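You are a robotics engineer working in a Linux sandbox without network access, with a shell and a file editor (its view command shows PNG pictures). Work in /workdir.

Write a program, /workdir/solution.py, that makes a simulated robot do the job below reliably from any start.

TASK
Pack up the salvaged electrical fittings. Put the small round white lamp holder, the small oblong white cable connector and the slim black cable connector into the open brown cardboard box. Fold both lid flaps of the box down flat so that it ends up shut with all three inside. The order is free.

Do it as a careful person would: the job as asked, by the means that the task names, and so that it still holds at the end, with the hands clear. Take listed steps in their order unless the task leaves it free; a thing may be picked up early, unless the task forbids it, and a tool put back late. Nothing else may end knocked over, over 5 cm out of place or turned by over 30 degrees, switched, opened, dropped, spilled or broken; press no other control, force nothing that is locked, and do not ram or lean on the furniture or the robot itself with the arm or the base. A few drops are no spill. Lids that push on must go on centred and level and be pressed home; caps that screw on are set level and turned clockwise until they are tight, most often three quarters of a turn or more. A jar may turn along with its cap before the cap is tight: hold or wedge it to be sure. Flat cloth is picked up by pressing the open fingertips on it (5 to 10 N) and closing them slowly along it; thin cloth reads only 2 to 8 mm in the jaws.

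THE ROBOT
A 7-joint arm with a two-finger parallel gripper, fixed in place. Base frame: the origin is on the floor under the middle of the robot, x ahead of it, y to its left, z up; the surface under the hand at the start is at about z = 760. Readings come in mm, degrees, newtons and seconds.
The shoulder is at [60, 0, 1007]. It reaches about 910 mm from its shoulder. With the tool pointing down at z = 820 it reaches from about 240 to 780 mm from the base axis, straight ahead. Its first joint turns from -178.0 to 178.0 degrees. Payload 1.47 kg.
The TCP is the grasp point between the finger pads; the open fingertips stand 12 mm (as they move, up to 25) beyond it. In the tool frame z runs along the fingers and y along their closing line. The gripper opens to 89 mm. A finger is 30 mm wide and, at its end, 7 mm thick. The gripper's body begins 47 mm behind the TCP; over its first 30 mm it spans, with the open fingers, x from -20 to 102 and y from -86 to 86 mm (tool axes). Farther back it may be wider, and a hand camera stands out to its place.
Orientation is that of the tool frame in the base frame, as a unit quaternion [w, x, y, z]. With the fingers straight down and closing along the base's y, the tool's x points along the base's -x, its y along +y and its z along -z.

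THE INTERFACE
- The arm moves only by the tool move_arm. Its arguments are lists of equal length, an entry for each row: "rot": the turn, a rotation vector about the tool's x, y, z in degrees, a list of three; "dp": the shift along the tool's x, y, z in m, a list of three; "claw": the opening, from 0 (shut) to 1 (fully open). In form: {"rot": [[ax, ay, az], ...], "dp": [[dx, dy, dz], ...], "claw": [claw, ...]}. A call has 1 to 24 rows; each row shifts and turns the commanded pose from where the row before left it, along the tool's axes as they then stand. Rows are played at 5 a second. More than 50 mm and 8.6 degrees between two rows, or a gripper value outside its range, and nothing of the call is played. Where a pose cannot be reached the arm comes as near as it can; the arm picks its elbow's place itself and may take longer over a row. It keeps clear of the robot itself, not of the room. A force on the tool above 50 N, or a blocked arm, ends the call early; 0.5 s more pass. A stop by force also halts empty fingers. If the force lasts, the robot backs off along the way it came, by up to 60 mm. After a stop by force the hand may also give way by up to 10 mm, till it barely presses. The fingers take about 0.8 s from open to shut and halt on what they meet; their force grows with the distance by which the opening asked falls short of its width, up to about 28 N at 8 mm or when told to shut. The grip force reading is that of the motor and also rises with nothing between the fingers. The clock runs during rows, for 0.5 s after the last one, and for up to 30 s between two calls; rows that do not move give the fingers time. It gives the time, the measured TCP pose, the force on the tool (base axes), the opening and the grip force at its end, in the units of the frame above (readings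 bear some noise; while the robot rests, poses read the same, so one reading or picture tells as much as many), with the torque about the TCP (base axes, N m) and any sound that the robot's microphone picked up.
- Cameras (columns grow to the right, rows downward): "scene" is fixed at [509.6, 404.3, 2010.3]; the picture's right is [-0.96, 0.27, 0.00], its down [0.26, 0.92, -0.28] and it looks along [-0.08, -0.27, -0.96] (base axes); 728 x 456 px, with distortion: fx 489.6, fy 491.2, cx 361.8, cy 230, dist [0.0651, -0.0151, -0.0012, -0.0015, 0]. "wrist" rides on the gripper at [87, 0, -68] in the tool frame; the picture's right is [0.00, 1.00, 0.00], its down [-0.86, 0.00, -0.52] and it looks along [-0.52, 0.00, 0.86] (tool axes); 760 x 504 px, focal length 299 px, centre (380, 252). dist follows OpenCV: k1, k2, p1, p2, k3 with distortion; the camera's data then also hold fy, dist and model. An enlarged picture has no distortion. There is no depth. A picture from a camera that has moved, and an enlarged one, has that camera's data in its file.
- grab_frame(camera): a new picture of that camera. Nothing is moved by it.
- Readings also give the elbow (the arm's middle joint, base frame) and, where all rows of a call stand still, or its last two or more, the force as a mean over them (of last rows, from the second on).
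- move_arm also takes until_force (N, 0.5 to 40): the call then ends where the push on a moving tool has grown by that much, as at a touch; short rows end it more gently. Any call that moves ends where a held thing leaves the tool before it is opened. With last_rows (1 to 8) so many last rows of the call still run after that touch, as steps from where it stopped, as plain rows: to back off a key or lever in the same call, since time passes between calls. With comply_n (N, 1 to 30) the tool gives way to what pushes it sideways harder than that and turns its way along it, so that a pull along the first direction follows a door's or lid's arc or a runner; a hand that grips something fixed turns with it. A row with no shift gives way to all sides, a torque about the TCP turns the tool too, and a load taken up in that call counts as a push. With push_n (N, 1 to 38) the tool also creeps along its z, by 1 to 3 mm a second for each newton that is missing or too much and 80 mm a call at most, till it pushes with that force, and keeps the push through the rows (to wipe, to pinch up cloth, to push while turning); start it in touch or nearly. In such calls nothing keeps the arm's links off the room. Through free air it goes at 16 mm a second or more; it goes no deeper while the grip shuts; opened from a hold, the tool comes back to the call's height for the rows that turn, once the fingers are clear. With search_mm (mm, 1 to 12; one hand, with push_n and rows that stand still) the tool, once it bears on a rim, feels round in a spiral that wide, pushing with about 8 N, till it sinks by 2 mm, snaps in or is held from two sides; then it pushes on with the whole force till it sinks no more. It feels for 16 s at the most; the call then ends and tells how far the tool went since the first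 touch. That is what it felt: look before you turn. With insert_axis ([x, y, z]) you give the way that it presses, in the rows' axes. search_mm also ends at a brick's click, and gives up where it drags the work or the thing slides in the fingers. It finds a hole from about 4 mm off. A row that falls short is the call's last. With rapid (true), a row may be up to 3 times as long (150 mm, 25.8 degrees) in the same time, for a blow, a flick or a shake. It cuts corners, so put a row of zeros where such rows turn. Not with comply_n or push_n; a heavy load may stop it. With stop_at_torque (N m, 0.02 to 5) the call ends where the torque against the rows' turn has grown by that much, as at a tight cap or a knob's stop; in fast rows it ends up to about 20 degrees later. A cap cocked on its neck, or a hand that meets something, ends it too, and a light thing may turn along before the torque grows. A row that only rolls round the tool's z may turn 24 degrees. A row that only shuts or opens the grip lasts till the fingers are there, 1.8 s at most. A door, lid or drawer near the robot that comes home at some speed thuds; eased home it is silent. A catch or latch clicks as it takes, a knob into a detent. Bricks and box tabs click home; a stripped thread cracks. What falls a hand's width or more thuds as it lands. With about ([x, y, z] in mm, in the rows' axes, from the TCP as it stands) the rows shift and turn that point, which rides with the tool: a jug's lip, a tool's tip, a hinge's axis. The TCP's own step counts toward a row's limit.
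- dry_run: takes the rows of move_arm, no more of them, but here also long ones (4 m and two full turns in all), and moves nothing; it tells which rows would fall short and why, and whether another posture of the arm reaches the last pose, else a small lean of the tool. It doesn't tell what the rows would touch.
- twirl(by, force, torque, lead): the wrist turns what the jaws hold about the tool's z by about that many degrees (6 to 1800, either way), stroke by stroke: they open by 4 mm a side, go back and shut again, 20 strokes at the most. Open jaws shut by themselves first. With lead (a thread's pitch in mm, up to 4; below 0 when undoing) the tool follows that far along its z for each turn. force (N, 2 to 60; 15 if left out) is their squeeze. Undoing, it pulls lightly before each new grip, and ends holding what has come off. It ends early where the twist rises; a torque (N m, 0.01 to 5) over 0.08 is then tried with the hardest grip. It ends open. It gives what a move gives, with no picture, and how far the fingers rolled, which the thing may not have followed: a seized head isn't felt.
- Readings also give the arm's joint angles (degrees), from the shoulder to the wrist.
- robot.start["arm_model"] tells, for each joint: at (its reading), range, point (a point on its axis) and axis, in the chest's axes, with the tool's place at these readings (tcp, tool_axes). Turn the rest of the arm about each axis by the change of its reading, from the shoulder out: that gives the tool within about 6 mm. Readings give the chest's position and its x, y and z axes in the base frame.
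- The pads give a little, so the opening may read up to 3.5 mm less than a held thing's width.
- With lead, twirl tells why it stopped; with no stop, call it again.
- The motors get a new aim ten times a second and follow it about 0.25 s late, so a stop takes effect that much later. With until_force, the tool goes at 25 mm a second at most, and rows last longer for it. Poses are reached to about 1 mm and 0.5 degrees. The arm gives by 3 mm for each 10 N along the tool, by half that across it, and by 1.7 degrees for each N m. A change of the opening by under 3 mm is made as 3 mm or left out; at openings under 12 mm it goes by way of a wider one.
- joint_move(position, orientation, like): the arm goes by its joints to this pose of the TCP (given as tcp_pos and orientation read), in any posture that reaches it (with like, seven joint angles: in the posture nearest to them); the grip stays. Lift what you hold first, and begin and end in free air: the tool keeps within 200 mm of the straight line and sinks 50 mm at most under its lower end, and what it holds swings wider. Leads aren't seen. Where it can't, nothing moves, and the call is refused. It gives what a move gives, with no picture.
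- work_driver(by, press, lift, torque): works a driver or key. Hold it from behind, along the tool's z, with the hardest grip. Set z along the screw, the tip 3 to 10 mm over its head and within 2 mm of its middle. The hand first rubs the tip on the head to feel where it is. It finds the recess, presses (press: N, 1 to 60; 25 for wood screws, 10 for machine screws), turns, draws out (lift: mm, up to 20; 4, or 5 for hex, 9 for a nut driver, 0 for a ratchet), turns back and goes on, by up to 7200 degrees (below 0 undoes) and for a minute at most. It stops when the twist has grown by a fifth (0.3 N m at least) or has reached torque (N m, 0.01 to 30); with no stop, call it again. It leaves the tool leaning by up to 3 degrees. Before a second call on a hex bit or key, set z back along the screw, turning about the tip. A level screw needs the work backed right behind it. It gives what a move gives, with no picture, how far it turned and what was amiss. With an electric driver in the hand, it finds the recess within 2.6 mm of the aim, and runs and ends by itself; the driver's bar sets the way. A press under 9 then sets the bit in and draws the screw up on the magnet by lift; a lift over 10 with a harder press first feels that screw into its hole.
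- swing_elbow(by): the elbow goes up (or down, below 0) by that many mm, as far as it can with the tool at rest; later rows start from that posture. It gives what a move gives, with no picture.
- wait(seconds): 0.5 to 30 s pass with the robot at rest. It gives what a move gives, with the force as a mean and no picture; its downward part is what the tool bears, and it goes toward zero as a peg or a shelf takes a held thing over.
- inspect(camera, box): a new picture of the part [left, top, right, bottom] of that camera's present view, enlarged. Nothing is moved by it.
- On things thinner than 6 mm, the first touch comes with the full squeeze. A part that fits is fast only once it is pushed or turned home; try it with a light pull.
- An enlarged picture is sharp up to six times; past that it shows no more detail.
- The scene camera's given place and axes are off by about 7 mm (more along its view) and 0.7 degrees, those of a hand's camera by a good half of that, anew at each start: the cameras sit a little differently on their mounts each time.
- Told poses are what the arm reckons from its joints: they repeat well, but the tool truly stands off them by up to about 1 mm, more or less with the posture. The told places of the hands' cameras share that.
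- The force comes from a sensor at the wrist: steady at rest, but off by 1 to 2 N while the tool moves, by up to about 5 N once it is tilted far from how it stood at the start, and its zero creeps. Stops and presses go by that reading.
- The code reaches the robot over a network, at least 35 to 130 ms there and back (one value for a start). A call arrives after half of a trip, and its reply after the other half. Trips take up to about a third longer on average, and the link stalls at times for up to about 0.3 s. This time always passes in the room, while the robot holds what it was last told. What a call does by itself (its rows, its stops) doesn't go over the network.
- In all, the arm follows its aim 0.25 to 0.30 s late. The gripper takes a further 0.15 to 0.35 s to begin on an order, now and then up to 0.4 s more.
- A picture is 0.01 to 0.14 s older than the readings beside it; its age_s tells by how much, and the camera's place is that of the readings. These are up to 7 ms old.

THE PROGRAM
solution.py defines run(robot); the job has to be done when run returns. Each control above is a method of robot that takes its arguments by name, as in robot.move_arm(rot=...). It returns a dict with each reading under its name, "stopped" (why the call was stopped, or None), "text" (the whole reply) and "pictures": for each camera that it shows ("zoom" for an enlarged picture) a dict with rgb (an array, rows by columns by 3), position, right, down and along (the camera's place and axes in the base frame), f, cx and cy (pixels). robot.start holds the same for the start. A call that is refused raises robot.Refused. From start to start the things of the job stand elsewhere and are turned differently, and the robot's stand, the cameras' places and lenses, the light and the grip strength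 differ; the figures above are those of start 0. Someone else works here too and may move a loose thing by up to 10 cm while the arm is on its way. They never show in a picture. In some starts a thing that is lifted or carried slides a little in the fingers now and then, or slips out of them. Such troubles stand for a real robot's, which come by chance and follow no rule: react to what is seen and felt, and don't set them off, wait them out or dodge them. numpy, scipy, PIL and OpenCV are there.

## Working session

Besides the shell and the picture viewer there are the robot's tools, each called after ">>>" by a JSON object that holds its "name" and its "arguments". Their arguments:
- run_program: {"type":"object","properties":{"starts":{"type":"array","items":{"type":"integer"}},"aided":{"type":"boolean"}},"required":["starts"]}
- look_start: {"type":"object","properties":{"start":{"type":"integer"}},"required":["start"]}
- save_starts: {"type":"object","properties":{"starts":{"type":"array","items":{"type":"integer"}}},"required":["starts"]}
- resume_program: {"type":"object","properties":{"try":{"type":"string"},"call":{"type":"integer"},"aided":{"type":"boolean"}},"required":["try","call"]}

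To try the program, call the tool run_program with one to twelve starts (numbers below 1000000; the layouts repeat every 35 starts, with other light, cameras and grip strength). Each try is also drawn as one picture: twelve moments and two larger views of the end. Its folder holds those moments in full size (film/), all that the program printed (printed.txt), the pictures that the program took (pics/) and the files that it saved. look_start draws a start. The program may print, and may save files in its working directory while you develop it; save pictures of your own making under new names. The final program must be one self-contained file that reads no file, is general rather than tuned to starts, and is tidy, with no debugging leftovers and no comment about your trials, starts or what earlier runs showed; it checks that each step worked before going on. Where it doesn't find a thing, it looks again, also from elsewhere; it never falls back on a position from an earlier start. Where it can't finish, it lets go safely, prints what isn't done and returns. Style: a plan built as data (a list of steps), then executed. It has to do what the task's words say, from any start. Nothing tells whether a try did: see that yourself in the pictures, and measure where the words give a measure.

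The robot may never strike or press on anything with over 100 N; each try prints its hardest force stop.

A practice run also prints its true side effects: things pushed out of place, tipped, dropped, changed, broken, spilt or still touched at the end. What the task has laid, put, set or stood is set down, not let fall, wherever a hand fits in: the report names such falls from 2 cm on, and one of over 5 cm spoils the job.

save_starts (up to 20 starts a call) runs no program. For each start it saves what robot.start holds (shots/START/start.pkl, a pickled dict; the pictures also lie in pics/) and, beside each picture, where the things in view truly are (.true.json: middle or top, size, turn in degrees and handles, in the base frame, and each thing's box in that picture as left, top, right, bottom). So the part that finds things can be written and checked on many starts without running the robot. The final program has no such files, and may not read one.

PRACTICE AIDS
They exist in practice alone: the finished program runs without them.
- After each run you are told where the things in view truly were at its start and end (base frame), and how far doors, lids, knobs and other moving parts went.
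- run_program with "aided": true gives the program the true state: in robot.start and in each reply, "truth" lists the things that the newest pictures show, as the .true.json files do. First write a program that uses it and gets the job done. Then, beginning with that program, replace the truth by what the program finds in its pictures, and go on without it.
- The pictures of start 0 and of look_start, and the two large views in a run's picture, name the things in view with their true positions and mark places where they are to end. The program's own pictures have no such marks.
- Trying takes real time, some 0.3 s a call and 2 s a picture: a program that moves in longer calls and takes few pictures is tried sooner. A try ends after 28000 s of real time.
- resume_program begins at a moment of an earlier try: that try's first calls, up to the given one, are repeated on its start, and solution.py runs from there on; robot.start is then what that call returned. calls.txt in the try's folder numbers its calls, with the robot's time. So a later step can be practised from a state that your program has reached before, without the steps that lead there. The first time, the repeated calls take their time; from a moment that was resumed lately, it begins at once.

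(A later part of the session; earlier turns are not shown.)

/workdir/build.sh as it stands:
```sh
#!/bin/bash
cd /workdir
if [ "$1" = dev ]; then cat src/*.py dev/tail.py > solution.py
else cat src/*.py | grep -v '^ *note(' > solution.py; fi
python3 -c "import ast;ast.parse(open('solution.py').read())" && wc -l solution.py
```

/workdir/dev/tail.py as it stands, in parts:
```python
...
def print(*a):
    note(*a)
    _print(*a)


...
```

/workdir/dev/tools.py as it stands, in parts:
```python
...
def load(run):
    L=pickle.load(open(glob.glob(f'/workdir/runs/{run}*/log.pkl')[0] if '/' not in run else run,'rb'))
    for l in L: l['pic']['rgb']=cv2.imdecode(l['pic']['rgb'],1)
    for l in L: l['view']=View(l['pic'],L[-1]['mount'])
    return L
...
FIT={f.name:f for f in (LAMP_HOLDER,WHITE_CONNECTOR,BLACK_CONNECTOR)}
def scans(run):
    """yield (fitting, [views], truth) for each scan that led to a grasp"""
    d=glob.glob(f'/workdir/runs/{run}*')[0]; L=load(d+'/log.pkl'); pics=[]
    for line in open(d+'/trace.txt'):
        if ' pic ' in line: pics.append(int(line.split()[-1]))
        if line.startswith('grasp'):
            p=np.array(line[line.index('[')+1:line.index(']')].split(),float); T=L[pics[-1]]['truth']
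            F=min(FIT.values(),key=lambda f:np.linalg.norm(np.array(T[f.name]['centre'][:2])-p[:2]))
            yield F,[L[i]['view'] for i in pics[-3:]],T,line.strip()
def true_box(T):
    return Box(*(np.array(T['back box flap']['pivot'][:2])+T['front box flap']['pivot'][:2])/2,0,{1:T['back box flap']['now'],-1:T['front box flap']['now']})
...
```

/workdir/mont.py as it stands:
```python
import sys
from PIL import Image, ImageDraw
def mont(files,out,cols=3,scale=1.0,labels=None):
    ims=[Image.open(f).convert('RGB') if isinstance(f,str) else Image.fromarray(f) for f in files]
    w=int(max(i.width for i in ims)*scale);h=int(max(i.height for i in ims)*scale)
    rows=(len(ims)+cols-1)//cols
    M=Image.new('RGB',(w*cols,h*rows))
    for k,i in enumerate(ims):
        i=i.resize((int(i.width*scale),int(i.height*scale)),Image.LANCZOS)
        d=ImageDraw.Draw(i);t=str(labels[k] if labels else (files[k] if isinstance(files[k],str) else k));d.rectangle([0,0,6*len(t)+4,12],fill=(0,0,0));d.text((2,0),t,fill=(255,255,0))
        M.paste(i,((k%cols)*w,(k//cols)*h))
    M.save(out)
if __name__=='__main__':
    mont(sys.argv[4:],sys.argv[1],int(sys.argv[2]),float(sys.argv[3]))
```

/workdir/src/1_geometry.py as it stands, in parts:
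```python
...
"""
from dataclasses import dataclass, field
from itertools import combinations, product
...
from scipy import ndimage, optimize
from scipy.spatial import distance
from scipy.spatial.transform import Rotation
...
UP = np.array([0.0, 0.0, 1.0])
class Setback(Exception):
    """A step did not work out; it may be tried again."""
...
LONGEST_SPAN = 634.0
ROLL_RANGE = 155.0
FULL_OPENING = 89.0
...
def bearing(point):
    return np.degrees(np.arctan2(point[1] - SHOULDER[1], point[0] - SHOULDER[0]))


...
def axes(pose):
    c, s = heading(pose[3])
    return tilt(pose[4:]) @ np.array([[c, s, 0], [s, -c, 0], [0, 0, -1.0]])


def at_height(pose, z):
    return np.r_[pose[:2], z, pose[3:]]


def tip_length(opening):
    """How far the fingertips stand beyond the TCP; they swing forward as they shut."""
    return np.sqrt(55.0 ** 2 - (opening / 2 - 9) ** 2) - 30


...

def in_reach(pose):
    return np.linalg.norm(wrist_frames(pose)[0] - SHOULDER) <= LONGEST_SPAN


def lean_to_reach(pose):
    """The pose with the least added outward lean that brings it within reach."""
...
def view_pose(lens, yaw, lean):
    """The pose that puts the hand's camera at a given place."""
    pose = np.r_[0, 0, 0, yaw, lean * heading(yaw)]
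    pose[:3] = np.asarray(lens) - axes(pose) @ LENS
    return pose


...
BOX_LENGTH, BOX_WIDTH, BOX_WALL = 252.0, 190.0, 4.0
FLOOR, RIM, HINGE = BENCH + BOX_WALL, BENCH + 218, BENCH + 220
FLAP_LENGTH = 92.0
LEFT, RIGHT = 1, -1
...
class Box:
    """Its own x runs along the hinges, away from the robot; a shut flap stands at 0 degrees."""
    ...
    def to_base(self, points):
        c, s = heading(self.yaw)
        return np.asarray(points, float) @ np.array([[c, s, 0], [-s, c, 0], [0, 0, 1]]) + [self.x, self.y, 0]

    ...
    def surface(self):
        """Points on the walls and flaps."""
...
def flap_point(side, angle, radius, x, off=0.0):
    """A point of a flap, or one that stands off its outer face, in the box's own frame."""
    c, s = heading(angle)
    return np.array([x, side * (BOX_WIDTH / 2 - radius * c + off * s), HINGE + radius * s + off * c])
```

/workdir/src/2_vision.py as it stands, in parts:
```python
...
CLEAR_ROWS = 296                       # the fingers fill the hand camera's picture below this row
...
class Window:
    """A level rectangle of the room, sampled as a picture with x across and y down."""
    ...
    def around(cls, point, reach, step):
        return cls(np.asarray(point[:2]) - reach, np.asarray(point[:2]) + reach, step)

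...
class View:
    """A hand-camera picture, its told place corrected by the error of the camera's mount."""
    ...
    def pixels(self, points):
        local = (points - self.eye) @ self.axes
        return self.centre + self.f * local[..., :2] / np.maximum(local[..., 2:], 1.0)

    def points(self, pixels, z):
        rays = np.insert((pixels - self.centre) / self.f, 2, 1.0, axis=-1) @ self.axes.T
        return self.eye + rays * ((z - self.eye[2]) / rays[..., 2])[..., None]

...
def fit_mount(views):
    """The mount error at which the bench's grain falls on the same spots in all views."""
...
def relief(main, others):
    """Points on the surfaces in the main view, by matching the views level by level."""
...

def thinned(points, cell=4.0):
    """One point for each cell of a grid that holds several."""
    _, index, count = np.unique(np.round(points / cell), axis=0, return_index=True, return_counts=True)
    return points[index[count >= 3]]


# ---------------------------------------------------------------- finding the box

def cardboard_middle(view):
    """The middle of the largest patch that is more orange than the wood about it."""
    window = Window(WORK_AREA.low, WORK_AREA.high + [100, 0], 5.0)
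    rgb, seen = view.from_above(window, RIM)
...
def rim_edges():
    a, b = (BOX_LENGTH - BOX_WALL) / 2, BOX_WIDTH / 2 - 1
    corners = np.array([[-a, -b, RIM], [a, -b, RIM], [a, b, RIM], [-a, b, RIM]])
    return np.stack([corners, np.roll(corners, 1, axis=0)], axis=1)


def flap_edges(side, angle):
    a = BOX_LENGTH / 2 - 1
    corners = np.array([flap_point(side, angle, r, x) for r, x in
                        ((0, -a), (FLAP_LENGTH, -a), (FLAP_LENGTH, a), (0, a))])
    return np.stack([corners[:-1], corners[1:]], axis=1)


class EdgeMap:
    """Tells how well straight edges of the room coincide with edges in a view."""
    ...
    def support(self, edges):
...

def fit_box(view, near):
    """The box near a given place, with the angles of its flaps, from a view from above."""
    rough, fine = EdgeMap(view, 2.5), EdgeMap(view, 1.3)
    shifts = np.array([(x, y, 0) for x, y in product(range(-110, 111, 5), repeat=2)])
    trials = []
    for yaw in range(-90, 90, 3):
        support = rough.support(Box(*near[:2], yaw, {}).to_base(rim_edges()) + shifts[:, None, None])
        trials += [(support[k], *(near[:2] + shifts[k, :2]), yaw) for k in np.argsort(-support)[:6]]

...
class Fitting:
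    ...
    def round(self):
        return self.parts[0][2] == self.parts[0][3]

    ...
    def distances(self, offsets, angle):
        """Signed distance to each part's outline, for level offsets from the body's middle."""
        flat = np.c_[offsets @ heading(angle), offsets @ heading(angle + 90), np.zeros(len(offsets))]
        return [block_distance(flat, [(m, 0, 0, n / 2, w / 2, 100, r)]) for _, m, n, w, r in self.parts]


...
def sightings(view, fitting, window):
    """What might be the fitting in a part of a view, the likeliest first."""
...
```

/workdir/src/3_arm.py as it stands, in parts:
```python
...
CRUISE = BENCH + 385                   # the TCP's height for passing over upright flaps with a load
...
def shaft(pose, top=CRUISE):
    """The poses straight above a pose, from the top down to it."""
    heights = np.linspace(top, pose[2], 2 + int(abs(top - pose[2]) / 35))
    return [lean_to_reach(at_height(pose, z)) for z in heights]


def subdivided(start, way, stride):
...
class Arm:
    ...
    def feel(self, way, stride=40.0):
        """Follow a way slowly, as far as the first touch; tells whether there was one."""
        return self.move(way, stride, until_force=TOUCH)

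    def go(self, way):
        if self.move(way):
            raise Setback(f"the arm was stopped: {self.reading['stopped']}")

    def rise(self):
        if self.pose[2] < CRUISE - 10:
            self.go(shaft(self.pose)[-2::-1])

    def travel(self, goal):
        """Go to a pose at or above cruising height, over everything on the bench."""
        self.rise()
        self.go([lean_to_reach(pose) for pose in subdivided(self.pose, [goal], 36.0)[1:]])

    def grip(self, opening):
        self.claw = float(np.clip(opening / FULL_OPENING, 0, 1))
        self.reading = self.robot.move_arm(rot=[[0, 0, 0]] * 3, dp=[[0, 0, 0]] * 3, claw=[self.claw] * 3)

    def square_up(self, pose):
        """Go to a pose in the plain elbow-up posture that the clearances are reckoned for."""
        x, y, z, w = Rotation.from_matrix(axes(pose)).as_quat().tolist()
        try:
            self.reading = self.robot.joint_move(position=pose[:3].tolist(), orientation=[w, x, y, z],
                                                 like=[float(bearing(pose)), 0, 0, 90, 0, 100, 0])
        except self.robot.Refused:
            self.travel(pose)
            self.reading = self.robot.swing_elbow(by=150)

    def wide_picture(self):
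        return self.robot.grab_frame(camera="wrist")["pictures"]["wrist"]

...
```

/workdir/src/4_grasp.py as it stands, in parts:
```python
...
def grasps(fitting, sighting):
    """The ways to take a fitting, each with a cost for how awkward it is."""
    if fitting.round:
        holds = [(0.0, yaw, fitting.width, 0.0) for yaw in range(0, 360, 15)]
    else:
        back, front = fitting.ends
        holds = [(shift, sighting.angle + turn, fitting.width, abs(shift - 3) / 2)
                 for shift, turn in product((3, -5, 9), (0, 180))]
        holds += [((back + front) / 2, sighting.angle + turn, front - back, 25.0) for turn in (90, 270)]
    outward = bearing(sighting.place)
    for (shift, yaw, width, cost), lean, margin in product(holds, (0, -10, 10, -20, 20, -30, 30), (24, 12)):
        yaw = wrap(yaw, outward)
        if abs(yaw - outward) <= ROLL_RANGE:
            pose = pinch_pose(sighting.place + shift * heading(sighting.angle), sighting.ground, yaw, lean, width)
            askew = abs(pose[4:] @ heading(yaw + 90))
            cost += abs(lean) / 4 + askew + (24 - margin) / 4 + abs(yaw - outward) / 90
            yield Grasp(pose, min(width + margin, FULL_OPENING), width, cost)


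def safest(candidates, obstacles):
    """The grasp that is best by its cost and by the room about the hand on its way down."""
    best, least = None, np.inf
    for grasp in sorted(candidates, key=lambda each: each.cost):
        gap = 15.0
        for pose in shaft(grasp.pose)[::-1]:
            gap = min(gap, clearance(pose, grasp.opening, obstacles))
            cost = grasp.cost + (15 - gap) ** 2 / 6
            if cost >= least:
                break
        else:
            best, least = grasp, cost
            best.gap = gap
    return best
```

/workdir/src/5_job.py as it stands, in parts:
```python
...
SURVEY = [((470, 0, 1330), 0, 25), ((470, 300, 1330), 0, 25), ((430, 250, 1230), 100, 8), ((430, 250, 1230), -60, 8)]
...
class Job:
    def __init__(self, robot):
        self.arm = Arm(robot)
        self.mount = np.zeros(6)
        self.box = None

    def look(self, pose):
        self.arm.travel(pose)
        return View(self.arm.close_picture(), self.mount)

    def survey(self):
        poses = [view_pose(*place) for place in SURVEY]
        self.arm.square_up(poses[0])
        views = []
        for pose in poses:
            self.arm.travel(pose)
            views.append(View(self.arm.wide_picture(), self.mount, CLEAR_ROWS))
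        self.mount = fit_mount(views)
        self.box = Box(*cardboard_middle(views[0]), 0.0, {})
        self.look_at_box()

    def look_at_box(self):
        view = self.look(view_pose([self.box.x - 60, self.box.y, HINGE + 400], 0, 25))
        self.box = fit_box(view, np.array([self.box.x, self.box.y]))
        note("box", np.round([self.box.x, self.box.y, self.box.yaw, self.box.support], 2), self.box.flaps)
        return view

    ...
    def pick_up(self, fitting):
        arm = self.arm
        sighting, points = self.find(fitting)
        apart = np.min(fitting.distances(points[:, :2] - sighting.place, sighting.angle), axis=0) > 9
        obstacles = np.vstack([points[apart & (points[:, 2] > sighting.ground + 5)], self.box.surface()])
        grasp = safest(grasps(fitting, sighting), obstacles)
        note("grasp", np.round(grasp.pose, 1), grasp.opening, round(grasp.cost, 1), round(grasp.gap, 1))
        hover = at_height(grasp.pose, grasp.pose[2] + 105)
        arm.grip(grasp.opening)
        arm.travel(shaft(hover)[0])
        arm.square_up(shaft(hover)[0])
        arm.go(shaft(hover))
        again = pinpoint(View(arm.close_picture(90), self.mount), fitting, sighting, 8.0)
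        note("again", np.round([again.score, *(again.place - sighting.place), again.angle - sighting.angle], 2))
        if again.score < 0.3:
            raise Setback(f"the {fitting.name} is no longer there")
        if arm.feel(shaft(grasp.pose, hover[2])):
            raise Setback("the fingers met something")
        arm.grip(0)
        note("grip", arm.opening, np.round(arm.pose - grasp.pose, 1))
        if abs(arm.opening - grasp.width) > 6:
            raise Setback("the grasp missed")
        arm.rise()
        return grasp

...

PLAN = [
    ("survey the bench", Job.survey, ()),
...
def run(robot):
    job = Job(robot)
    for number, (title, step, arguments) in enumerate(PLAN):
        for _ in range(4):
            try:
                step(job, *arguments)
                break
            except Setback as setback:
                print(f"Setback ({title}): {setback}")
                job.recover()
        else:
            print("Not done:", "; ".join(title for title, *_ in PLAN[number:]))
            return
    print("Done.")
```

View /workdir/viz/m.png

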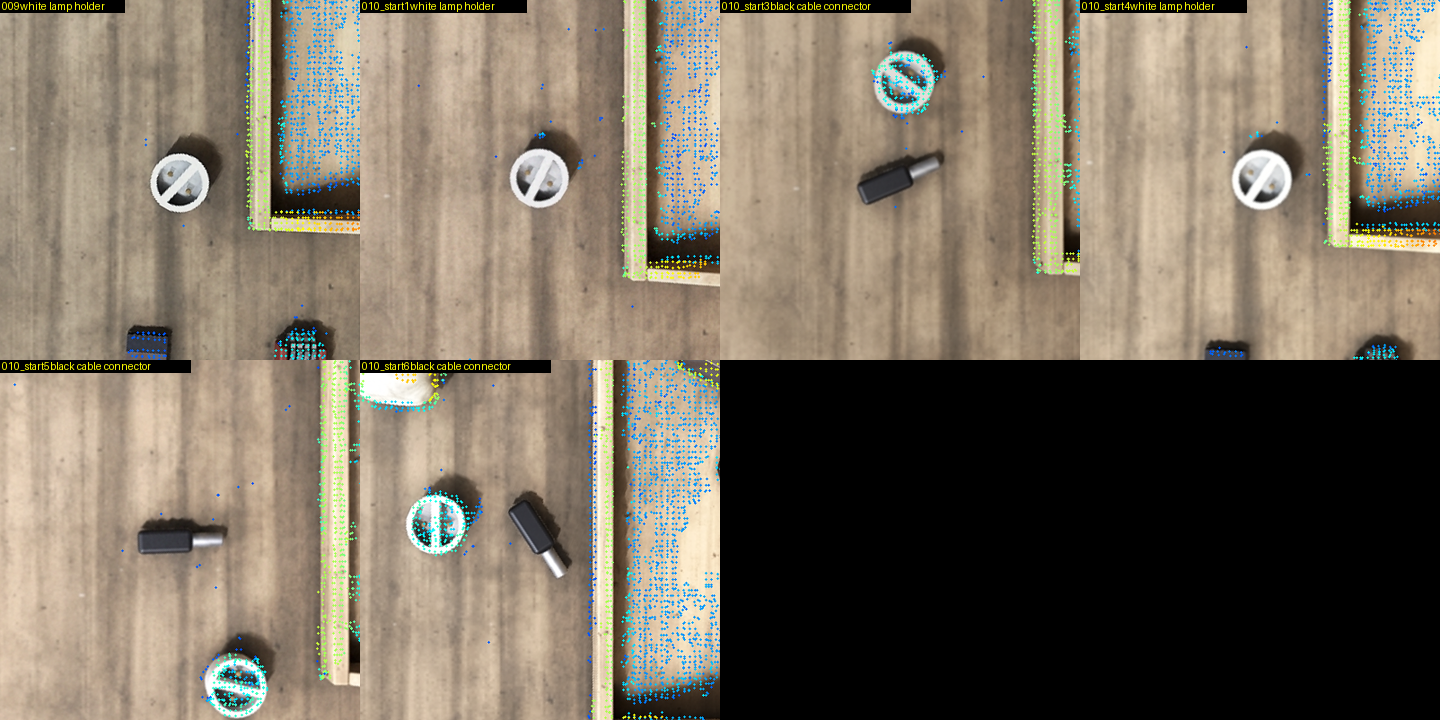

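```bash
cd /workdir; cat >> dev/tools.py <<'E'
def boxviews(pattern):
    for d in sorted(glob.glob(f'/workdir/runs/{pattern}')):
        L=load(d+'/log.pkl'); last=None
        for line in open(d+'/trace.txt'):
            if ' pic ' in line: last=int(line.split()[-1])
            if line.startswith('box') and 'back box flap' in L[last]['truth']: yield d[14:]+':%d'%last,L[last]['view'],true_box(L[last]['truth'])
E
python3 - <<'E'
exec(open('/workdir/dev/tools.py').read())
def per_edge(m,b):
    E=np.concatenate([rim_edges(),flap_edges(1,b.flaps[1]),flap_edges(-1,b.flaps[-1])])
    return m.support(b.to_base(E)[:,None])
for run,i,false in (('010_start2',4,None),('010_start2',11,None),('010_start4',4,None),('010_start5',-1,None),('010_start3',19,None),('009',12,None)):
    L=load(run); v=L[i]['view']; tb=true_box(L[i]['truth']); fine=EdgeMap(v,1.3)
    f=fit_box(v,np.array([tb.x,tb.y]))
    print(run,i,'found',np.round([f.x,f.y,f.support],2).tolist(),f.flaps,np.round(per_edge(fine,f),1).tolist())
    best=max((Box(tb.x+dx,tb.y+dy,0.2,{1:tb.flaps[1]+a,-1:tb.flaps[-1]+c}) for dx in range(-1,4) for dy in range(-2,4) for a in (0,1) for c in (0,1,2)),key=lambda b:per_edge(fine,b).mean())
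    print('      true',best,np.round(per_edge(fine,best),1).tolist())
E
```

```text
010_start2 4 found [662.92, -89.69, 0.62] {1: 74.0, -1: 0.0} [0.7, 0.3, 0.6, 0.9, 0.8, 0.8, 0.7, 0.9, 0.1, 0.3]
      true Box(x=np.float64(663.0), y=np.float64(-131.0), yaw=0.2, flaps={1: 100.0, -1: 102.0}) [0.9, 0.8, 0.9, 0.4, 0.5, 0.8, 0.3, 0.1, 0.8, 0.7]
010_start2 11 found [662.82, -95.76, 0.62] {1: 78.0, -1: 140.0} [0.5, 0.4, 0.7, 0.9, 0.8, 0.9, 0.8, 0.3, 0.9, 0.1]
      true Box(x=np.float64(662.0), y=np.float64(-131.0), yaw=0.2, flaps={1: 100.0, -1: 102.0}) [0.6, 0.8, 0.8, 0.4, 0.5, 0.9, 0.7, 0.2, 0.9, 0.9]
010_start4 4 found [663.03, -40.83, 0.59] {1: 75.0, -1: 146.0} [0.7, 0.2, 0.7, 0.8, 0.7, 0.8, 0.5, 0.4, 0.9, 0.0]
      true Box(x=np.float64(663.0), y=np.float64(-80.0), yaw=0.2, flaps={1: 100.0, -1: 102.0}) [0.9, 0.8, 0.8, 0.5, 0.6, 0.8, 0.3, 0.1, 0.8, 0.5]
010_start5 -1 found [659.74, -129.77, 0.62] {1: 0.0, -1: 0.0} [0.6, 0.3, 0.3, 0.4, 0.9, 0.9, 0.7, 0.8, 0.9, 0.9]
      true Box(x=np.float64(660.0), y=np.float64(-130.0), yaw=0.2, flaps={1: 0.0, -1: 0.0}) [0.5, 0.4, 0.4, 0.4, 0.9, 0.9, 0.7, 0.7, 0.9, 0.9]
010_start3 19 found [660.51, -129.44, 0.69] {1: 100.0, -1: 102.0} [0.6, 0.8, 0.9, 0.4, 0.7, 0.8, 0.7, 0.4, 0.9, 0.8]
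      true Box(x=np.float64(660.0), y=np.float64(-130.0), yaw=0.2, flaps={1: 100.0, -1: 101.0}) [0.6, 0.8, 0.8, 0.4, 0.6, 0.8, 0.7, 0.5, 0.8, 0.8]
009 12 found [662.07, -176.9, 0.71] {1: 100.0, -1: 101.0} [0.9, 0.9, 0.8, 0.5, 0.5, 0.8, 0.6, 0.4, 0.8, 0.7]
      true Box(x=np.float64(662.0), y=np.float64(-177.0), yaw=0.2, flaps={1: 101.0, -1: 101.0}) [0.9, 0.9, 0.8, 0.5, 0.6, 0.7, 0.6, 0.3, 0.8, 0.8]
```

```bash
cd /workdir; python3 - <<'E'
exec(open('/workdir/dev/tools.py').read())
ims=[]
for run,i in (('009',12),('009',31)):
    L=load(run); v=L[i]['view']; b=true_box(L[i]['truth']); b.x+=1; b.y+=2.5
    im=cv2.resize(v.rgb,None,fx=3,fy=3,interpolation=cv2.INTER_CUBIC)
    E=np.concatenate([rim_edges(),flap_edges(1,b.flaps[1]),flap_edges(-1,b.flaps[-1])])
    for e in b.to_base(E):
        for t in np.linspace(0,1,14):
            u=(v.pixels(e[0]+t*(e[1]-e[0]))+0.5)*3-0.5; cv2.circle(im,(int(round(u[0])),int(round(u[1]))),2,(255,0,255),-1)
    if i==12: ims+=[im[120:520,560:1060],im[120:520,1350:1850],im[1100:1500,560:1060],im[1100:1500,1350:1850]]
    else: ims+=[im[330:730,950:1450],im[1050:1450,750:1250]]
mont(ims,'viz/m.png',3,0.9)
E
```

```text
(no output)
```

View /workdir/viz/m.png

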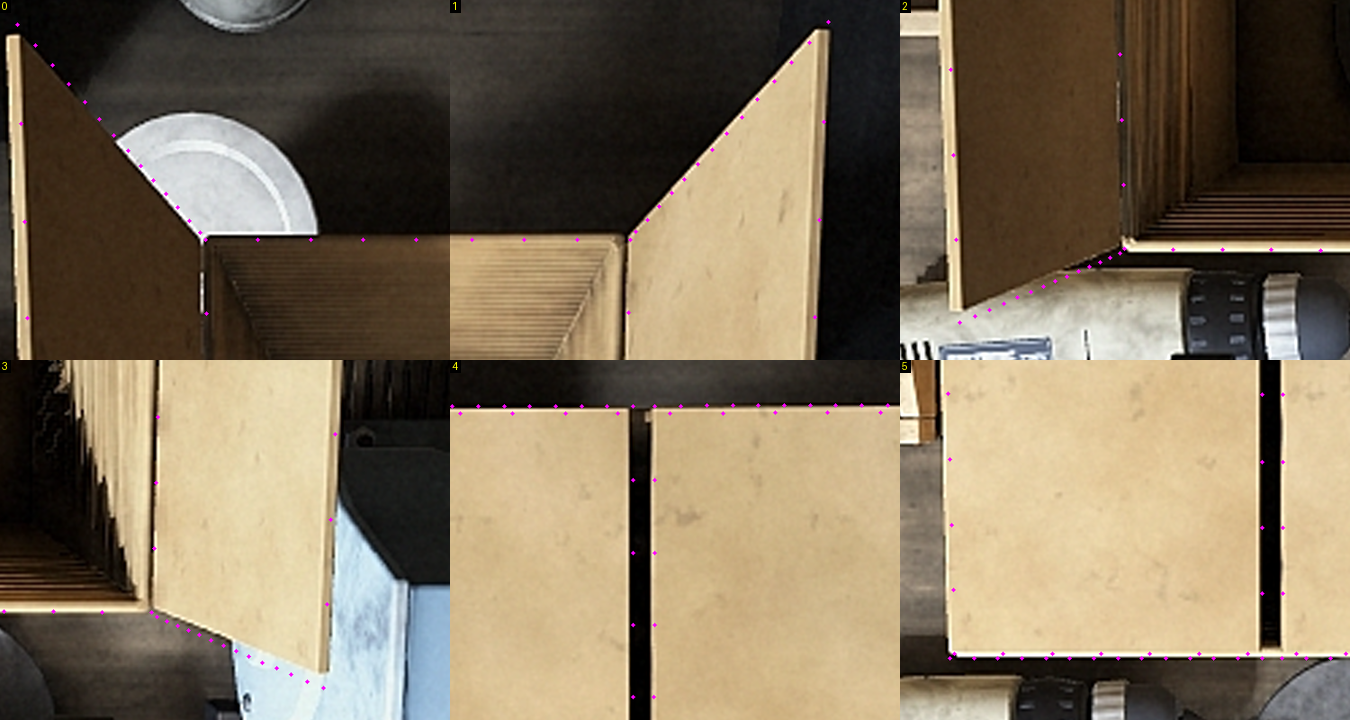

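```bash
cd /workdir; cat > dev/ed.py <<'E'
def sub(f,a,b):
    f='/workdir/src/'+[n for n in __import__('os').listdir('/workdir/src') if n.startswith(str(f))][0]
    s=open(f).read(); assert s.count(a)==1,(f,a,s.count(a)); open(f,'w').write(s.replace(a,b))
def between(f,a,b,new):
    f='/workdir/src/'+[n for n in __import__('os').listdir('/workdir/src') if n.startswith(str(f))][0]
    s=open(f).read(); i=s.index(a); j=s.index(b,i) if b else len(s); open(f,'w').write(s[:i]+new+s[j:])
E
python3 - <<'E'
exec(open('/workdir/dev/ed.py').read())
sub(1,'from dataclasses import dataclass, field','from dataclasses import dataclass')
sub(1,'from scipy.spatial import distance','from scipy.spatial import KDTree, distance')
sub(1,'ROLL_RANGE = 155.0','ROLL_RANGE = 165.0')
sub(1,'''def in_reach(pose):''','''def posture(model, chest, pose):
    """The joint angles that reach a pose with the elbow straight up."""
    def misfit(angles):
        tcp, frame = np.array(model["tcp"]), np.array(model["tool_axes"]).T
        for point, axis, turn in zip(model["point"][::-1], model["axis"][::-1], (angles - model["at"])[::-1]):
            rotation = Rotation.from_rotvec(np.multiply(axis, turn), degrees=True).as_matrix()
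            tcp, frame = point + rotation @ (tcp - point), rotation @ frame
        return np.r_[chest + tcp - pose[:3], 100 * (frame - axes(pose)).ravel(), angles[2]]

    guess = [bearing(pose), 0, 0, 90, 0, 90, bearing(pose) - pose[3]]
    return optimize.least_squares(misfit, guess, x_scale=10.0).x


def in_reach(pose):''')
between(2,'def thinned','# ----','''def thinned(points, cell=4.0):
    """One point for each cell of a grid that holds several."""
    _, index, count = np.unique(np.round(points / cell), axis=0, return_index=True, return_counts=True)
    return points[index[count >= 3]]


def without_strays(points):
    return points[KDTree(points).query_ball_point(points, 10.0, return_length=True) >= 7]


''')
sub(2,'a, b = (BOX_LENGTH - BOX_WALL) / 2, BOX_WIDTH / 2 - 1','a, b = BOX_LENGTH / 2 - 1, BOX_WIDTH / 2 - 0.5')
sub(2,'''    a = BOX_LENGTH / 2 - 1
    corners = np.array([flap''','''    a = BOX_LENGTH / 2 - 3.5
    corners = np.array([flap''')
between(2,'def fit_box','# ----','''def fit_box(views, near):
    """The box near a given place, with the angles of its flaps, from views from above."""
    rough, fine = ([EdgeMap(view, blur) for view in views] for blur in (3.5, 1.6))

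    def support(edge_maps, edges):
        return np.mean([edge_map.support(edges) for edge_map in edge_maps], axis=0)

    def with_flaps(place, edge_maps, step):
        box, total = Box(*place, {}), 0.0
        angles = np.arange(0, 151, step)
        for side in (LEFT, RIGHT):
            by_angle = support(edge_maps, box.to_base([flap_edges(side, angle) for angle in angles]))
            box.flaps[side] = float(angles[by_angle.argmax()])
            total += by_angle.max() / 4
        return total + support(edge_maps, box.to_base(rim_edges())) / 2, box

    def refined(box):
        def misfit(v):
            parts = (rim_edges(), rim_edges(), flap_edges(LEFT, v[3]), flap_edges(RIGHT, v[4]))
            return -np.mean([support(fine, Box(*v[:3], {}).to_base(edges)) for edges in parts])

        start = np.array([box.x, box.y, box.yaw, box.flaps[LEFT], box.flaps[RIGHT]])
        options = dict(initial_simplex=start + np.vstack([np.zeros(5), np.diag([3, 3, 1.5, 3, 3])]), xatol=0.1)
        return with_flaps(optimize.minimize(misfit, start, method="Nelder-Mead", options=options).x[:3], fine, 1)

    yaws, steps = np.arange(-90, 90, 3), np.arange(-110, 111, 5)
    shifts = np.stack(np.meshgrid(steps, steps, [0], indexing="ij"), axis=-1)[:, :, :, None]
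    table = np.array([support(rough, Box(*near, yaw, {}).to_base(rim_edges()) + shifts) for yaw in yaws])
    peaks = np.argwhere(table == ndimage.maximum_filter(table, 3))
    places = [(near[0] + steps[i], near[1] + steps[j], yaws[k])
              for k, i, j in peaks[np.argsort(-table[tuple(peaks.T)])[:20]]]
    likely = sorted((with_flaps(place, rough, 3) for place in places), key=lambda fit: -fit[0])
    quality, box = max((refined(box) for _, box in likely[:3]), key=lambda fit: fit[0])
    note("box", np.round([box.x, box.y, box.yaw, quality], 2), box.flaps, [round(float(q), 2) for q, _ in likely[:3]])
    if quality < 0.4:
        raise Setback("the box's edges are not to be seen")
    return box


''')
between(3,'    def travel','    def grip','''    def travel(self, goal):
        """Go to a pose at or above cruising height, over everything on the bench, with the elbow up."""
        self.rise()
        goal = lean_to_reach(goal)
        x, y, z, w = Rotation.from_matrix(axes(goal)).as_quat().tolist()
        angles = posture(self.robot.start["arm_model"], self.robot.start["chest position"], goal)
        order = dict(position=goal[:3].tolist(), orientation=[w, x, y, z], like=angles.tolist())
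        try:
            self.reading = self.robot.joint_move(**order)
        except self.robot.Refused:
            self.go([lean_to_reach(pose) for pose in subdivided(self.pose, [goal], 36.0)[1:]])
            self.reading = self.robot.joint_move(**order)
        if self.reading["stopped"]:
            raise Setback(f"the arm was stopped: {self.reading['stopped']}")
        if np.abs(angles - self.reading["joint angles"]).max() > 15:
            raise Setback("the arm took an awkward posture")

''')
between(3,'    def square_up','    def wide_picture','')
sub(4,'cost += abs(lean) / 4 + askew','cost += abs(lean) / 2 + askew')
sub(4,'gap = 15.0','gap = 12.0')
sub(4,'(15 - gap) ** 2 / 6','(12 - gap) ** 2 / 5')
between(5,'    def survey','    def scan','''    def survey(self):
        views = []
        for place in SURVEY:
            self.arm.travel(view_pose(*place))
            views.append(View(self.arm.wide_picture(), self.mount, CLEAR_ROWS))
        self.mount = fit_mount(views)
        self.box = Box(*cardboard_middle(views[0]), 0.0, {})
        self.look_at_box()

    def look_at_box(self):
        near = np.array([self.box.x, self.box.y])
        views = [self.look(view_pose([*near + (-60, side), HINGE + 400], 0, 25)) for side in (50, -50)]
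        self.box = fit_box(views, near)
        return views

''')
sub(5,'obstacles = np.vstack([points[apart & (points[:, 2] > sighting.ground + 5)], self.box.surface()])','obstacles = np.vstack([without_strays(points[apart & (points[:, 2] > sighting.ground + 5)]), self.box.surface()])')
sub(5,'        arm.square_up(shaft(hover)[0])\n','')
sub(5,'again.score < 0.3','again.score < 0.45')
between(5,'        arm.rise()\n        return grasp','PLAN = [','''        self.grasp = grasp
        arm.rise()

    def holding(self):
        return self.grasp is not None and abs(self.arm.opening - self.grasp.width) < 6

    def pack(self, fitting, spot):
        arm = self.arm
        if not self.holding():
            self.grasp = None
            self.pick_up(fitting)
        self.look_at_box()
        low = self.box.pose(np.r_[spot[:2], FLOOR + tip_length(self.grasp.width) - 3, spot[2], 0, 0])
        near = at_height(low, low[2] + 46)
        arm.travel(shaft(low)[0])
        touched = arm.feel(shaft(near)) or arm.feel(shaft(low, near[2])[1:], 2.2)
        note("down", touched, np.round(arm.pose - low, 1), arm.opening, arm.reading["ft_force"], arm.reading["elbow"])
        if not self.holding():
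            raise Setback(f"the {fitting.name} slipped")
        if not touched or arm.pose[2] > low[2] + 60:
            raise Setback("the hand did not find the floor of the box")
        arm.grip(self.grasp.width + 10)
        self.grasp = None
        arm.go(shaft(low, CRUISE)[-3::-1])
        self.look_at_box()

    def fold(self, side):
        arm = self.arm

        def tips_at(own):
            tip = self.box.to_base(own)
            pose = lean_to_reach(np.r_[tip + tip_length(0) * UP, self.box.yaw, 0, 0])
            return np.r_[tip - tip_length(0) * axes(pose)[:, 2], pose[3:]]

        self.look_at_box()
        behind = tips_at(flap_point(side, max(self.box.flaps[side], 90), FLAP_LENGTH, -60) + [0, side * 28, -38])
        arc = [tips_at(flap_point(side, angle, 65, -60, 9)) for angle in np.linspace(90, 5, 12)]
        arm.grip(0)
        arm.travel(shaft(behind)[0])
        if arm.feel(shaft(behind) + arc):
            raise Setback("the flap resists")
        touched = arm.feel([tips_at(flap_point(side, 0, 65, -60, -4))], 1.5)
        note("fold", touched, np.round(arm.pose, 1), arm.reading["ft_force"])
        arm.rise()

    def recover(self):
        if self.arm.pose[2] < RIM and not self.holding():
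            self.arm.grip(self.arm.opening + 10)
        self.arm.rise()


''')
sub(5,'        self.box = None\n','        self.box = None\n        self.grasp = None\n')
sub(5,'except Setback as setback','except (Setback, robot.Refused) as setback')
E
./build.sh dev; python3 - <<'E'
exec(open('/workdir/dev/tools.py').read())
st=pickle.load(open('shots/0/start.pkl','rb')); m,c=st['arm_model'],st['chest position']
for p in (view_pose((470,0,1330),0,25),lean_to_reach(np.array([712,-198,1145,135,0,0.])),lean_to_reach(np.array([762,-198,1145,135,0,0.])),np.array([310,5,1145,-160,0,0.]),np.array([540,280,1145,-45,-14,14.]),view_pose((650,-230,1380),0,25)):
    t=time.time(); print(np.round(posture(m,c,lean_to_reach(p)),1),round(time.time()-t,2))
note=print
for run,i in (('010_start2',4),('010_start4',4),('010_start5',-1)):
    L=load(run); tb=true_box(L[i]['truth']); t=time.time()
    fit_box([L[i]['view']]+([L[0]['view']] if i>0 else []),np.array([tb.x-30,tb.y+50])); print(tb.x,tb.y,round(time.time()-t,1))
note=lambda *a:0
for run in ('009','010_start1','010_start3','010_start4','010_start5','010_start6'):
    for F,V,T,line in scans(run):
        P=thinned(relief(V[2],V[:2])); c=np.array(T[F.name]['centre'])
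        s=sightings(V[2],F,Window.around(c,160.,1.5))[0]
        apart=np.min(F.distances(P[:,:2]-s.place,s.angle),axis=0)>9
        g=safest(grasps(F,s),np.vstack([without_strays(P[apart&(P[:,2]>765)]),true_box(T).surface()]))
        print(F.name[:7],np.round(g.pose[3:]),g.opening,round(g.gap,1),end='; ')
E
```

```text
955 solution.py
[ -0.  -36.3   0.  113.9   0.   77.4  -0. ] 0.01
[ -16.9   32.7    0.    48.5    0.    79.8 -151.9] 0.0
[ -15.8   35.9    0.    47.9    0.    68.2 -150.8] 0.0
[  1.1 -40.9   0.  122.1   0.   98.8 161.1] 0.0
[ 21.5  29.4  -0.   48.3  19.2 109.5  71.8] 0.0
[-27.9  17.4   0.   49.6  11.4  90.6 -25.5] 0.0
box [ 6.6223e+02 -1.3175e+02  2.9000e-01  4.7000e-01] {1: 100.0, -1: 1.0} [0.33, 0.28, 0.26]
660.0 -130.0 2.1
box [ 6.6176e+02 -8.0710e+01  2.6000e-01  4.6000e-01] {1: 100.0, -1: 2.0} [0.32, 0.28, 0.23]
660.0 -80.0 2.0
box [ 6.5957e+02 -1.3001e+02 -2.0000e-02  6.0000e-01] {1: 5.0, -1: 5.0} [0.42, 0.29, 0.28]
660.0 -130.0 1.1
white c [-36.   0.   0.] 46 12.0; black c [69.  0.  0.] 42 12.0; white l [30.  0.  0.] 65 12.0; white c [60.  0.  0.] 46 12.0; black c [57.  0.  0.] 42 12.0; white l [60.  0.  0.] 65 12.0; white c [66.  0.  0.] 46 12.0; black c [-21.   0.   0.] 42 12.0; white c [126.   0.   0.] 46 12.0; black c [-9.  0.  0.] 42 12.0; white l [30.  0.  0.] 65 6.1; white c [111.   0.   0.] 46 12.0; black c [0. 0. 0.] 42 12.0; white l [45.  0.  0.] 65 12.0; white c [87.  0.  0.] 46 12.0; black c [60.  0.  0.] 30 9.8; white l [30.  0.  0.] 65 12.0; 
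```

>>> {"name": "run_program", "arguments": {"starts": [1,4,7,8,9,10], "aided": true}}

```text
start 1: the program ran to its end; ended at 279 s after 126 calls; force stops 0; side effects: none; picture: runs/011_start1/film.png
truly, at the start (base frame, mm): white lamp holder middle [533.0, 290.0, 772.0], turned -153.0 degrees; cardboard box top [660.0, -130.0, 764.0], turned 0.0 degrees; white cable connector middle [351.0, 450.0, 769.0], turned -30.0 degrees; black cable connector middle [498.0, 405.0, 767.0], turned 55.0 degrees; back box flap middle [660.0, -26.0, 1025.0], turned to 100.0 degrees (shut 0.0, open 150.0); front box flap middle [660.0, -234.0, 1025.0], turned to 100.0 degrees (shut 0.0, open 150.0)
truly, at the end (base frame, mm): white lamp holder middle [711.0, -148.0, 782.0], turned -48.0 degrees; white cable connector middle [612.0, -149.0, 779.0], turned -39.0 degrees; black cable connector middle [671.0, -142.0, 777.0], turned 45.0 degrees; back box flap middle [660.0, -81.0, 981.0], turned to -0.0 degrees (shut 0.0, open 150.0); front box flap middle [660.0, -179.0, 981.0], turned to -0.0 degrees (shut 0.0, open 150.0); bench grinder switch middle [441.0, -326.0, 888.0], turned to 0.0 degrees (shut 0.0, open 60.0)
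truly, parts that move: back box flap turns from 0 (shut) to 150 (open) degrees: 100 at the start, -0 to 100 on the way, -0 at the end; front box flap turns from 0 (shut) to 150 (open) degrees: 100 at the start, -0 to 100.1 on the way, -0 at the end; drill direction switch slides from 0 (shut) to 5 (open) mm: 0 at the start, 0 to 0 on the way, 0 at the end; spindle lock button slides from 0 (shut) to 3 (open) mm: -0 at the start, -0 to -0 on the way, -0 at the end; drill trigger slides from 0 (shut) to 8 (open) mm: -0 at the start, -0 to -0 on the way, -0 at the end; angle grinder switch slides from 0 (shut) to 9 (open) mm: -0 at the start, -0 to -0 on the way, -0 at the end; drill torque collar turns from 0 (shut) to 120 (open) degrees: 0 at the start, 0 to 0 on the way, 0 at the end; drill chuck turns from 0 (shut) to 360 (open) degrees: 0 at the start, 0 to 0 on the way, 0 at the end
Done.

start 4: the program ran to its end; ended at 284 s after 132 calls; force stops 0; side effects: none; picture: runs/011_start4/film.png
truly, at the start (base frame, mm): white lamp holder middle [547.0, 365.0, 772.0], turned 34.0 degrees; cardboard box top [660.0, -80.0, 764.0], turned 0.0 degrees; white cable connector middle [358.0, 392.0, 769.0], turned 36.0 degrees; black cable connector middle [393.0, 566.0, 767.0], turned 173.0 degrees; back box flap middle [660.0, 24.0, 1025.0], turned to 100.0 degrees (shut 0.0, open 150.0); front box flap middle [660.0, -184.0, 1025.0], turned to 100.0 degrees (shut 0.0, open 150.0); bench grinder switch middle [441.0, -276.0, 888.0], turned to 0.0 degrees (shut 0.0, open 60.0); spindle lock button middle [439.0, -129.0, 844.0], slid to -0.0 (shut 0.0, open 3.0); angle grinder switch middle [358.0, -80.0, 817.0], slid to -0.0 (shut 0.0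, open 9.0); angle grinder middle [346.0, -167.0, 806.0], turned -90.0 degrees
truly, at the end (base frame, mm): back box flap middle [660.0, -31.0, 981.0], turned to -0.0 degrees (shut 0.0, open 150.0); front box flap middle [660.0, -129.0, 981.0], turned to -0.0 degrees (shut 0.0, open 150.0); bench grinder switch middle [441.0, -276.0, 888.0], turned to 0.0 degrees (shut 0.0, open 60.0); cardboard box middle [660.0, -80.0, 869.0], turned 0.0 degrees
truly, parts that move: back box flap turns from 0 (shut) to 150 (open) degrees: 100 at the start, -0 to 100 on the way, -0 at the end; front box flap turns from 0 (shut) to 150 (open) degrees: 100 at the start, -0 to 100.1 on the way, -0 at the end; bench grinder switch turns from 0 (shut) to 60 (open) degrees: 0 at the start, 0 to 0 on the way, 0 at the end; spindle lock button slides from 0 (shut) to 3 (open) mm: -0 at the start, -0 to -0 on the way, -0 at the end; angle grinder switch slides from 0 (shut) to 9 (open) mm: -0 at the start, -0 to -0 on the way, -0 at the end; drill direction switch slides from 0 (shut) to 5 (open) mm: 0 at the start, 0 to 0 on the way, 0 at the end; drill trigger slides from 0 (shut) to 8 (open) mm: -0 at the start, -0 to -0 on the way, -0 at the end; drill torque collar turns from 0 (shut) to 120 (open) degrees: 0 at the start, 0 to 0 on the way, 0 at the end
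Done.

start 7: the program ran to its end; ended at 58 s after 28 calls; force stops 0; side effects: none; picture: runs/011_start7/film.png
truly, at the start (base frame, mm): white lamp holder middle [507.0, 241.0, 772.0], turned 169.0 degrees; cardboard box top [660.0, -130.0, 764.0], turned 0.0 degrees; white cable connector middle [312.0, 197.0, 769.0], turned 34.0 degrees; black cable connector middle [509.0, 374.0, 767.0], turned -103.0 degrees; back box flap middle [660.0, -26.0, 1025.0], turned to 100.0 degrees (shut 0.0, open 150.0); front box flap middle [660.0, -234.0, 1025.0], turned to 100.0 degrees (shut 0.0, open 150.0)
truly, at the end (base frame, mm): white lamp holder middle [507.0, 241.0, 772.0], turned 169.0 degrees; cardboard box top [660.0, -130.0, 764.0], turned 0.0 degrees; white cable connector middle [312.0, 197.0, 769.0], turned 34.0 degrees; black cable connector middle [509.0, 374.0, 767.0], turned -103.0 degrees; back box flap middle [660.0, -26.0, 1025.0], turned to 100.0 degrees (shut 0.0, open 150.0); front box flap middle [660.0, -234.0, 1025.0], turned to 100.0 degrees (shut 0.0, open 150.0); electric drill middle [392.0, 50.0, 797.0], turned -90.0 degrees; drill direction switch middle [445.0, 32.0, 809.0], slid to 0.0 (shut 0.0, open 5.0)
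truly, parts that move: back box flap turns from 0 (shut) to 150 (open) degrees: 100 at the start, 100 to 100 on the way, 100 at the end; front box flap turns from 0 (shut) to 150 (open) degrees: 100 at the start, 100 to 100 on the way, 100 at the end; drill direction switch slides from 0 (shut) to 5 (open) mm: 0 at the start, 0 to 0 on the way, 0 at the end; spindle lock button slides from 0 (shut) to 3 (open) mm: -0 at the start, -0 to -0 on the way, -0 at the end; angle grinder switch slides from 0 (shut) to 9 (open) mm: -0 at the start, -0 to -0 on the way, -0 at the end; drill trigger slides from 0 (shut) to 8 (open) mm: -0 at the start, -0 to -0 on the way, -0 at the end; drill torque collar turns from 0 (shut) to 120 (open) degrees: 0 at the start, 0 to 0 on the way, 0 at the end; drill chuck turns from 0 (shut) to 360 (open) degrees: 0 at the start, 0 to 0 on the way, 0 at the end
Setback (survey the bench): the arm took an awkward posture
Setback (survey the bench): the arm took an awkward posture
Setback (survey the bench): the arm took an awkward posture
Setback (survey the bench): the arm took an awkward posture
Not done: survey the bench; put the white cable connector in the box; put the black cable connector in the box; put the lamp holder in the box; fold the left flap down; fold the right flap down; see that the box is shut

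start 8: the program ran to its end; ended at 331 s after 159 calls; force stops 0; side effects: none; picture: runs/011_start8/film.png
truly, at the start (base frame, mm): white lamp holder middle [517.0, 225.0, 772.0], turned 126.0 degrees; white cable connector middle [452.0, 377.0, 769.0], turned 121.0 degrees; black cable connector middle [324.0, 480.0, 767.0], turned 170.0 degrees; back box flap middle [660.0, -26.0, 1025.0], turned to 100.0 degrees (shut 0.0, open 150.0); front box flap middle [660.0, -234.0, 1025.0], turned to 100.0 degrees (shut 0.0, open 150.0); spindle lock button middle [439.0, -179.0, 844.0], slid to -0.0 (shut 0.0, open 3.0); bench grinder switch middle [441.0, -326.0, 888.0], turned to 0.0 degrees (shut 0.0, open 60.0); angle grinder switch middle [358.0, -130.0, 817.0], slid to -0.0 (shut 0.0, open 9.0); angle grinder middle [346.0, -217.0, 806.0], turned -90.0 degrees
truly, at the end (base frame, mm): white lamp holder middle [714.0, -149.0, 782.0], turned -128.0 degrees; cardboard box top [660.0, -130.0, 764.0], turned 0.0 degrees; white cable connector middle [620.0, -148.0, 779.0], turned 136.0 degrees; black cable connector middle [660.0, -155.0, 777.0], turned -135.0 degrees; back box flap middle [660.0, -81.0, 981.0], turned to -0.0 degrees (shut 0.0, open 150.0); front box flap middle [660.0, -235.0, 1025.0], turned to 101.6 degrees (shut 0.0, open 150.0); bench grinder switch middle [441.0, -326.0, 888.0], turned to 0.0 degrees (shut 0.0, open 60.0); cardboard box middle [660.0, -130.0, 869.0], turned 0.0 degrees; spindle lock button middle [439.0, -179.0, 844.0], slid to -0.0 (shut 0.0, open 3.0); spare grinding disc middle [600.0, -140.0, 767.0], turned 6.0 degrees; bench grinder middle [494.0, -467.0, 862.0], turned -90.0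 degrees; short bolt middle [740.0, -338.0, 775.0], turned -90.0 degrees; grinding disc middle [443.0, -176.0, 767.0], turned to -0.0 degrees (shut 0.0, open 360.0); short bolt middle [749.0, -362.0, 775.0], turned -90.0 degrees; spare grinding disc middle [720.0, -120.0, 767.0], turned 26.0 degrees; drill chuck middle [471.0, -71.0, 790.0], turned to 0.0 degrees (shut 0.0, open 360.0)
truly, parts that move: back box flap turns from 0 (shut) to 150 (open) degrees: 100 at the start, -0 to 100 on the way, -0 at the end; front box flap turns from 0 (shut) to 150 (open) degrees: 100 at the start, 100 to 102.1 on the way, 101.6 at the end; spindle lock button slides from 0 (shut) to 3 (open) mm: -0 at the start, -0 to -0 on the way, -0 at the end; bench grinder switch turns from 0 (shut) to 60 (open) degrees: 0 at the start, 0 to 0 on the way, 0 at the end; angle grinder switch slides from 0 (shut) to 9 (open) mm: -0 at the start, -0 to -0 on the way, -0 at the end; drill direction switch slides from 0 (shut) to 5 (open) mm: 0 at the start, 0 to 0 on the way, 0 at the end; drill trigger slides from 0 (shut) to 8 (open) mm: -0 at the start, -0 to -0 on the way, -0 at the end; drill torque collar turns from 0 (shut) to 120 (open) degrees: 0 at the start, 0 to 0 on the way, 0 at the end
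Setback (survey the bench): the arm took an awkward posture
Setback (survey the bench): the arm took an awkward posture
Setback (fold the right flap down): the flap resists
Setback (fold the right flap down): the flap resists
Setback (fold the right flap down): the flap resists
Setback (fold the right flap down): the flap resists
Not done: fold the right flap down; see that the box is shut

start 9: the program ran to its end; ended at 265 s after 126 calls; force stops 0; side effects: none; picture: runs/011_start9/film.png
truly, at the start (base frame, mm): white lamp holder middle [543.0, 227.0, 772.0], turned -118.0 degrees; cardboard box top [660.0, -180.0, 764.0], turned 0.0 degrees; white cable connector middle [370.0, 420.0, 769.0], turned 96.0 degrees; black cable connector middle [484.0, 314.0, 767.0], turned 24.0 degrees; back box flap middle [660.0, -76.0, 1025.0], turned to 100.0 degrees (shut 0.0, open 150.0); front box flap middle [660.0, -284.0, 1025.0], turned to 100.0 degrees (shut 0.0, open 150.0)
truly, at the end (base frame, mm): white lamp holder middle [713.0, -198.0, 782.0], turned -13.0 degrees; back box flap middle [660.0, -131.0, 981.0], turned to -0.0 degrees (shut 0.0, open 150.0); front box flap middle [660.0, -229.0, 981.0], turned to -0.0 degrees (shut 0.0, open 150.0); bench grinder switch middle [441.0, -376.0, 888.0], turned to 0.0 degrees (shut 0.0, open 60.0); cardboard box middle [660.0, -180.0, 869.0], turned 0.0 degrees
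truly, parts that move: back box flap turns from 0 (shut) to 150 (open) degrees: 100 at the start, -0 to 100 on the way, -0 at the end; front box flap turns from 0 (shut) to 150 (open) degrees: 100 at the start, -0 to 100.1 on the way, -0 at the end; drill direction switch slides from 0 (shut) to 5 (open) mm: 0 at the start, 0 to 0 on the way, 0 at the end; drill trigger slides from 0 (shut) to 8 (open) mm: -0 at the start, -0 to -0 on the way, -0 at the end; drill torque collar turns from 0 (shut) to 120 (open) degrees: 0 at the start, 0 to 0 on the way, 0 at the end; bench grinder switch turns from 0 (shut) to 60 (open) degrees: 0 at the start, 0 to 0 on the way, 0 at the end; spindle lock button slides from 0 (shut) to 3 (open) mm: -0 at the start, -0 to -0 on the way, -0 at the end; drill chuck turns from 0 (shut) to 360 (open) degrees: 0 at the start, 0 to 0 on the way, 0 at the end
Done.

start 10: the program ran to its end; ended at 59 s after 30 calls; force stops 0; side effects: none; picture: runs/011_start10/film.png
truly, at the start (base frame, mm): white lamp holder middle [551.0, 326.0, 772.0], turned 77.0 degrees; cardboard box top [710.0, -130.0, 764.0], turned 0.0 degrees; white cable connector middle [480.0, 421.0, 769.0], turned 172.0 degrees; black cable connector middle [434.0, 514.0, 767.0], turned 108.0 degrees; back box flap middle [710.0, -26.0, 1025.0], turned to 100.0 degrees (shut 0.0, open 150.0); front box flap middle [710.0, -234.0, 1025.0], turned to 100.0 degrees (shut 0.0, open 150.0); drill direction switch middle [495.0, 32.0, 809.0], slid to 0.0 (shut 0.0, open 5.0); electric drill middle [442.0, 50.0, 797.0], turned -90.0 degrees; drill trigger middle [469.0, 16.0, 793.0], slid to -0.0 (shut 0.0, open 8.0)
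truly, at the end (base frame, mm): white lamp holder middle [551.0, 326.0, 772.0], turned 77.0 degrees; cardboard box top [710.0, -130.0, 764.0], turned 0.0 degrees; white cable connector middle [480.0, 421.0, 769.0], turned 172.0 degrees; black cable connector middle [434.0, 514.0, 767.0], turned 108.0 degrees; back box flap middle [710.0, -26.0, 1025.0], turned to 100.0 degrees (shut 0.0, open 150.0); front box flap middle [710.0, -234.0, 1025.0], turned to 100.0 degrees (shut 0.0, open 150.0); electric drill middle [442.0, 50.0, 797.0], turned -90.0 degrees
truly, parts that move: back box flap turns from 0 (shut) to 150 (open) degrees: 100 at the start, 100 to 100 on the way, 100 at the end; front box flap turns from 0 (shut) to 150 (open) degrees: 100 at the start, 100 to 100 on the way, 100 at the end; drill direction switch slides from 0 (shut) to 5 (open) mm: 0 at the start, 0 to 0 on the way, 0 at the end; drill trigger slides from 0 (shut) to 8 (open) mm: -0 at the start, -0 to -0 on the way, -0 at the end; spindle lock button slides from 0 (shut) to 3 (open) mm: -0 at the start, -0 to -0 on the way, -0 at the end; angle grinder switch slides from 0 (shut) to 9 (open) mm: -0 at the start, -0 to -0 on the way, -0 at the end; drill torque collar turns from 0 (shut) to 120 (open) degrees: 0 at the start, 0 to 0 on the way, 0 at the end; drill chuck turns from 0 (shut) to 360 (open) degrees: 0 at the start, 0 to 0 on the way, 0 at the end
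Setback (survey the bench): no cardboard in sight
Setback (survey the bench): the arm took an awkward posture
Setback (survey the bench): the arm took an awkward posture
Setback (survey the bench): no cardboard in sight
Not done: survey the bench; put the white cable connector in the box; put the black cable connector in the box; put the lamp holder in the box; fold the left flap down; fold the right flap down; see that the box is shut
```

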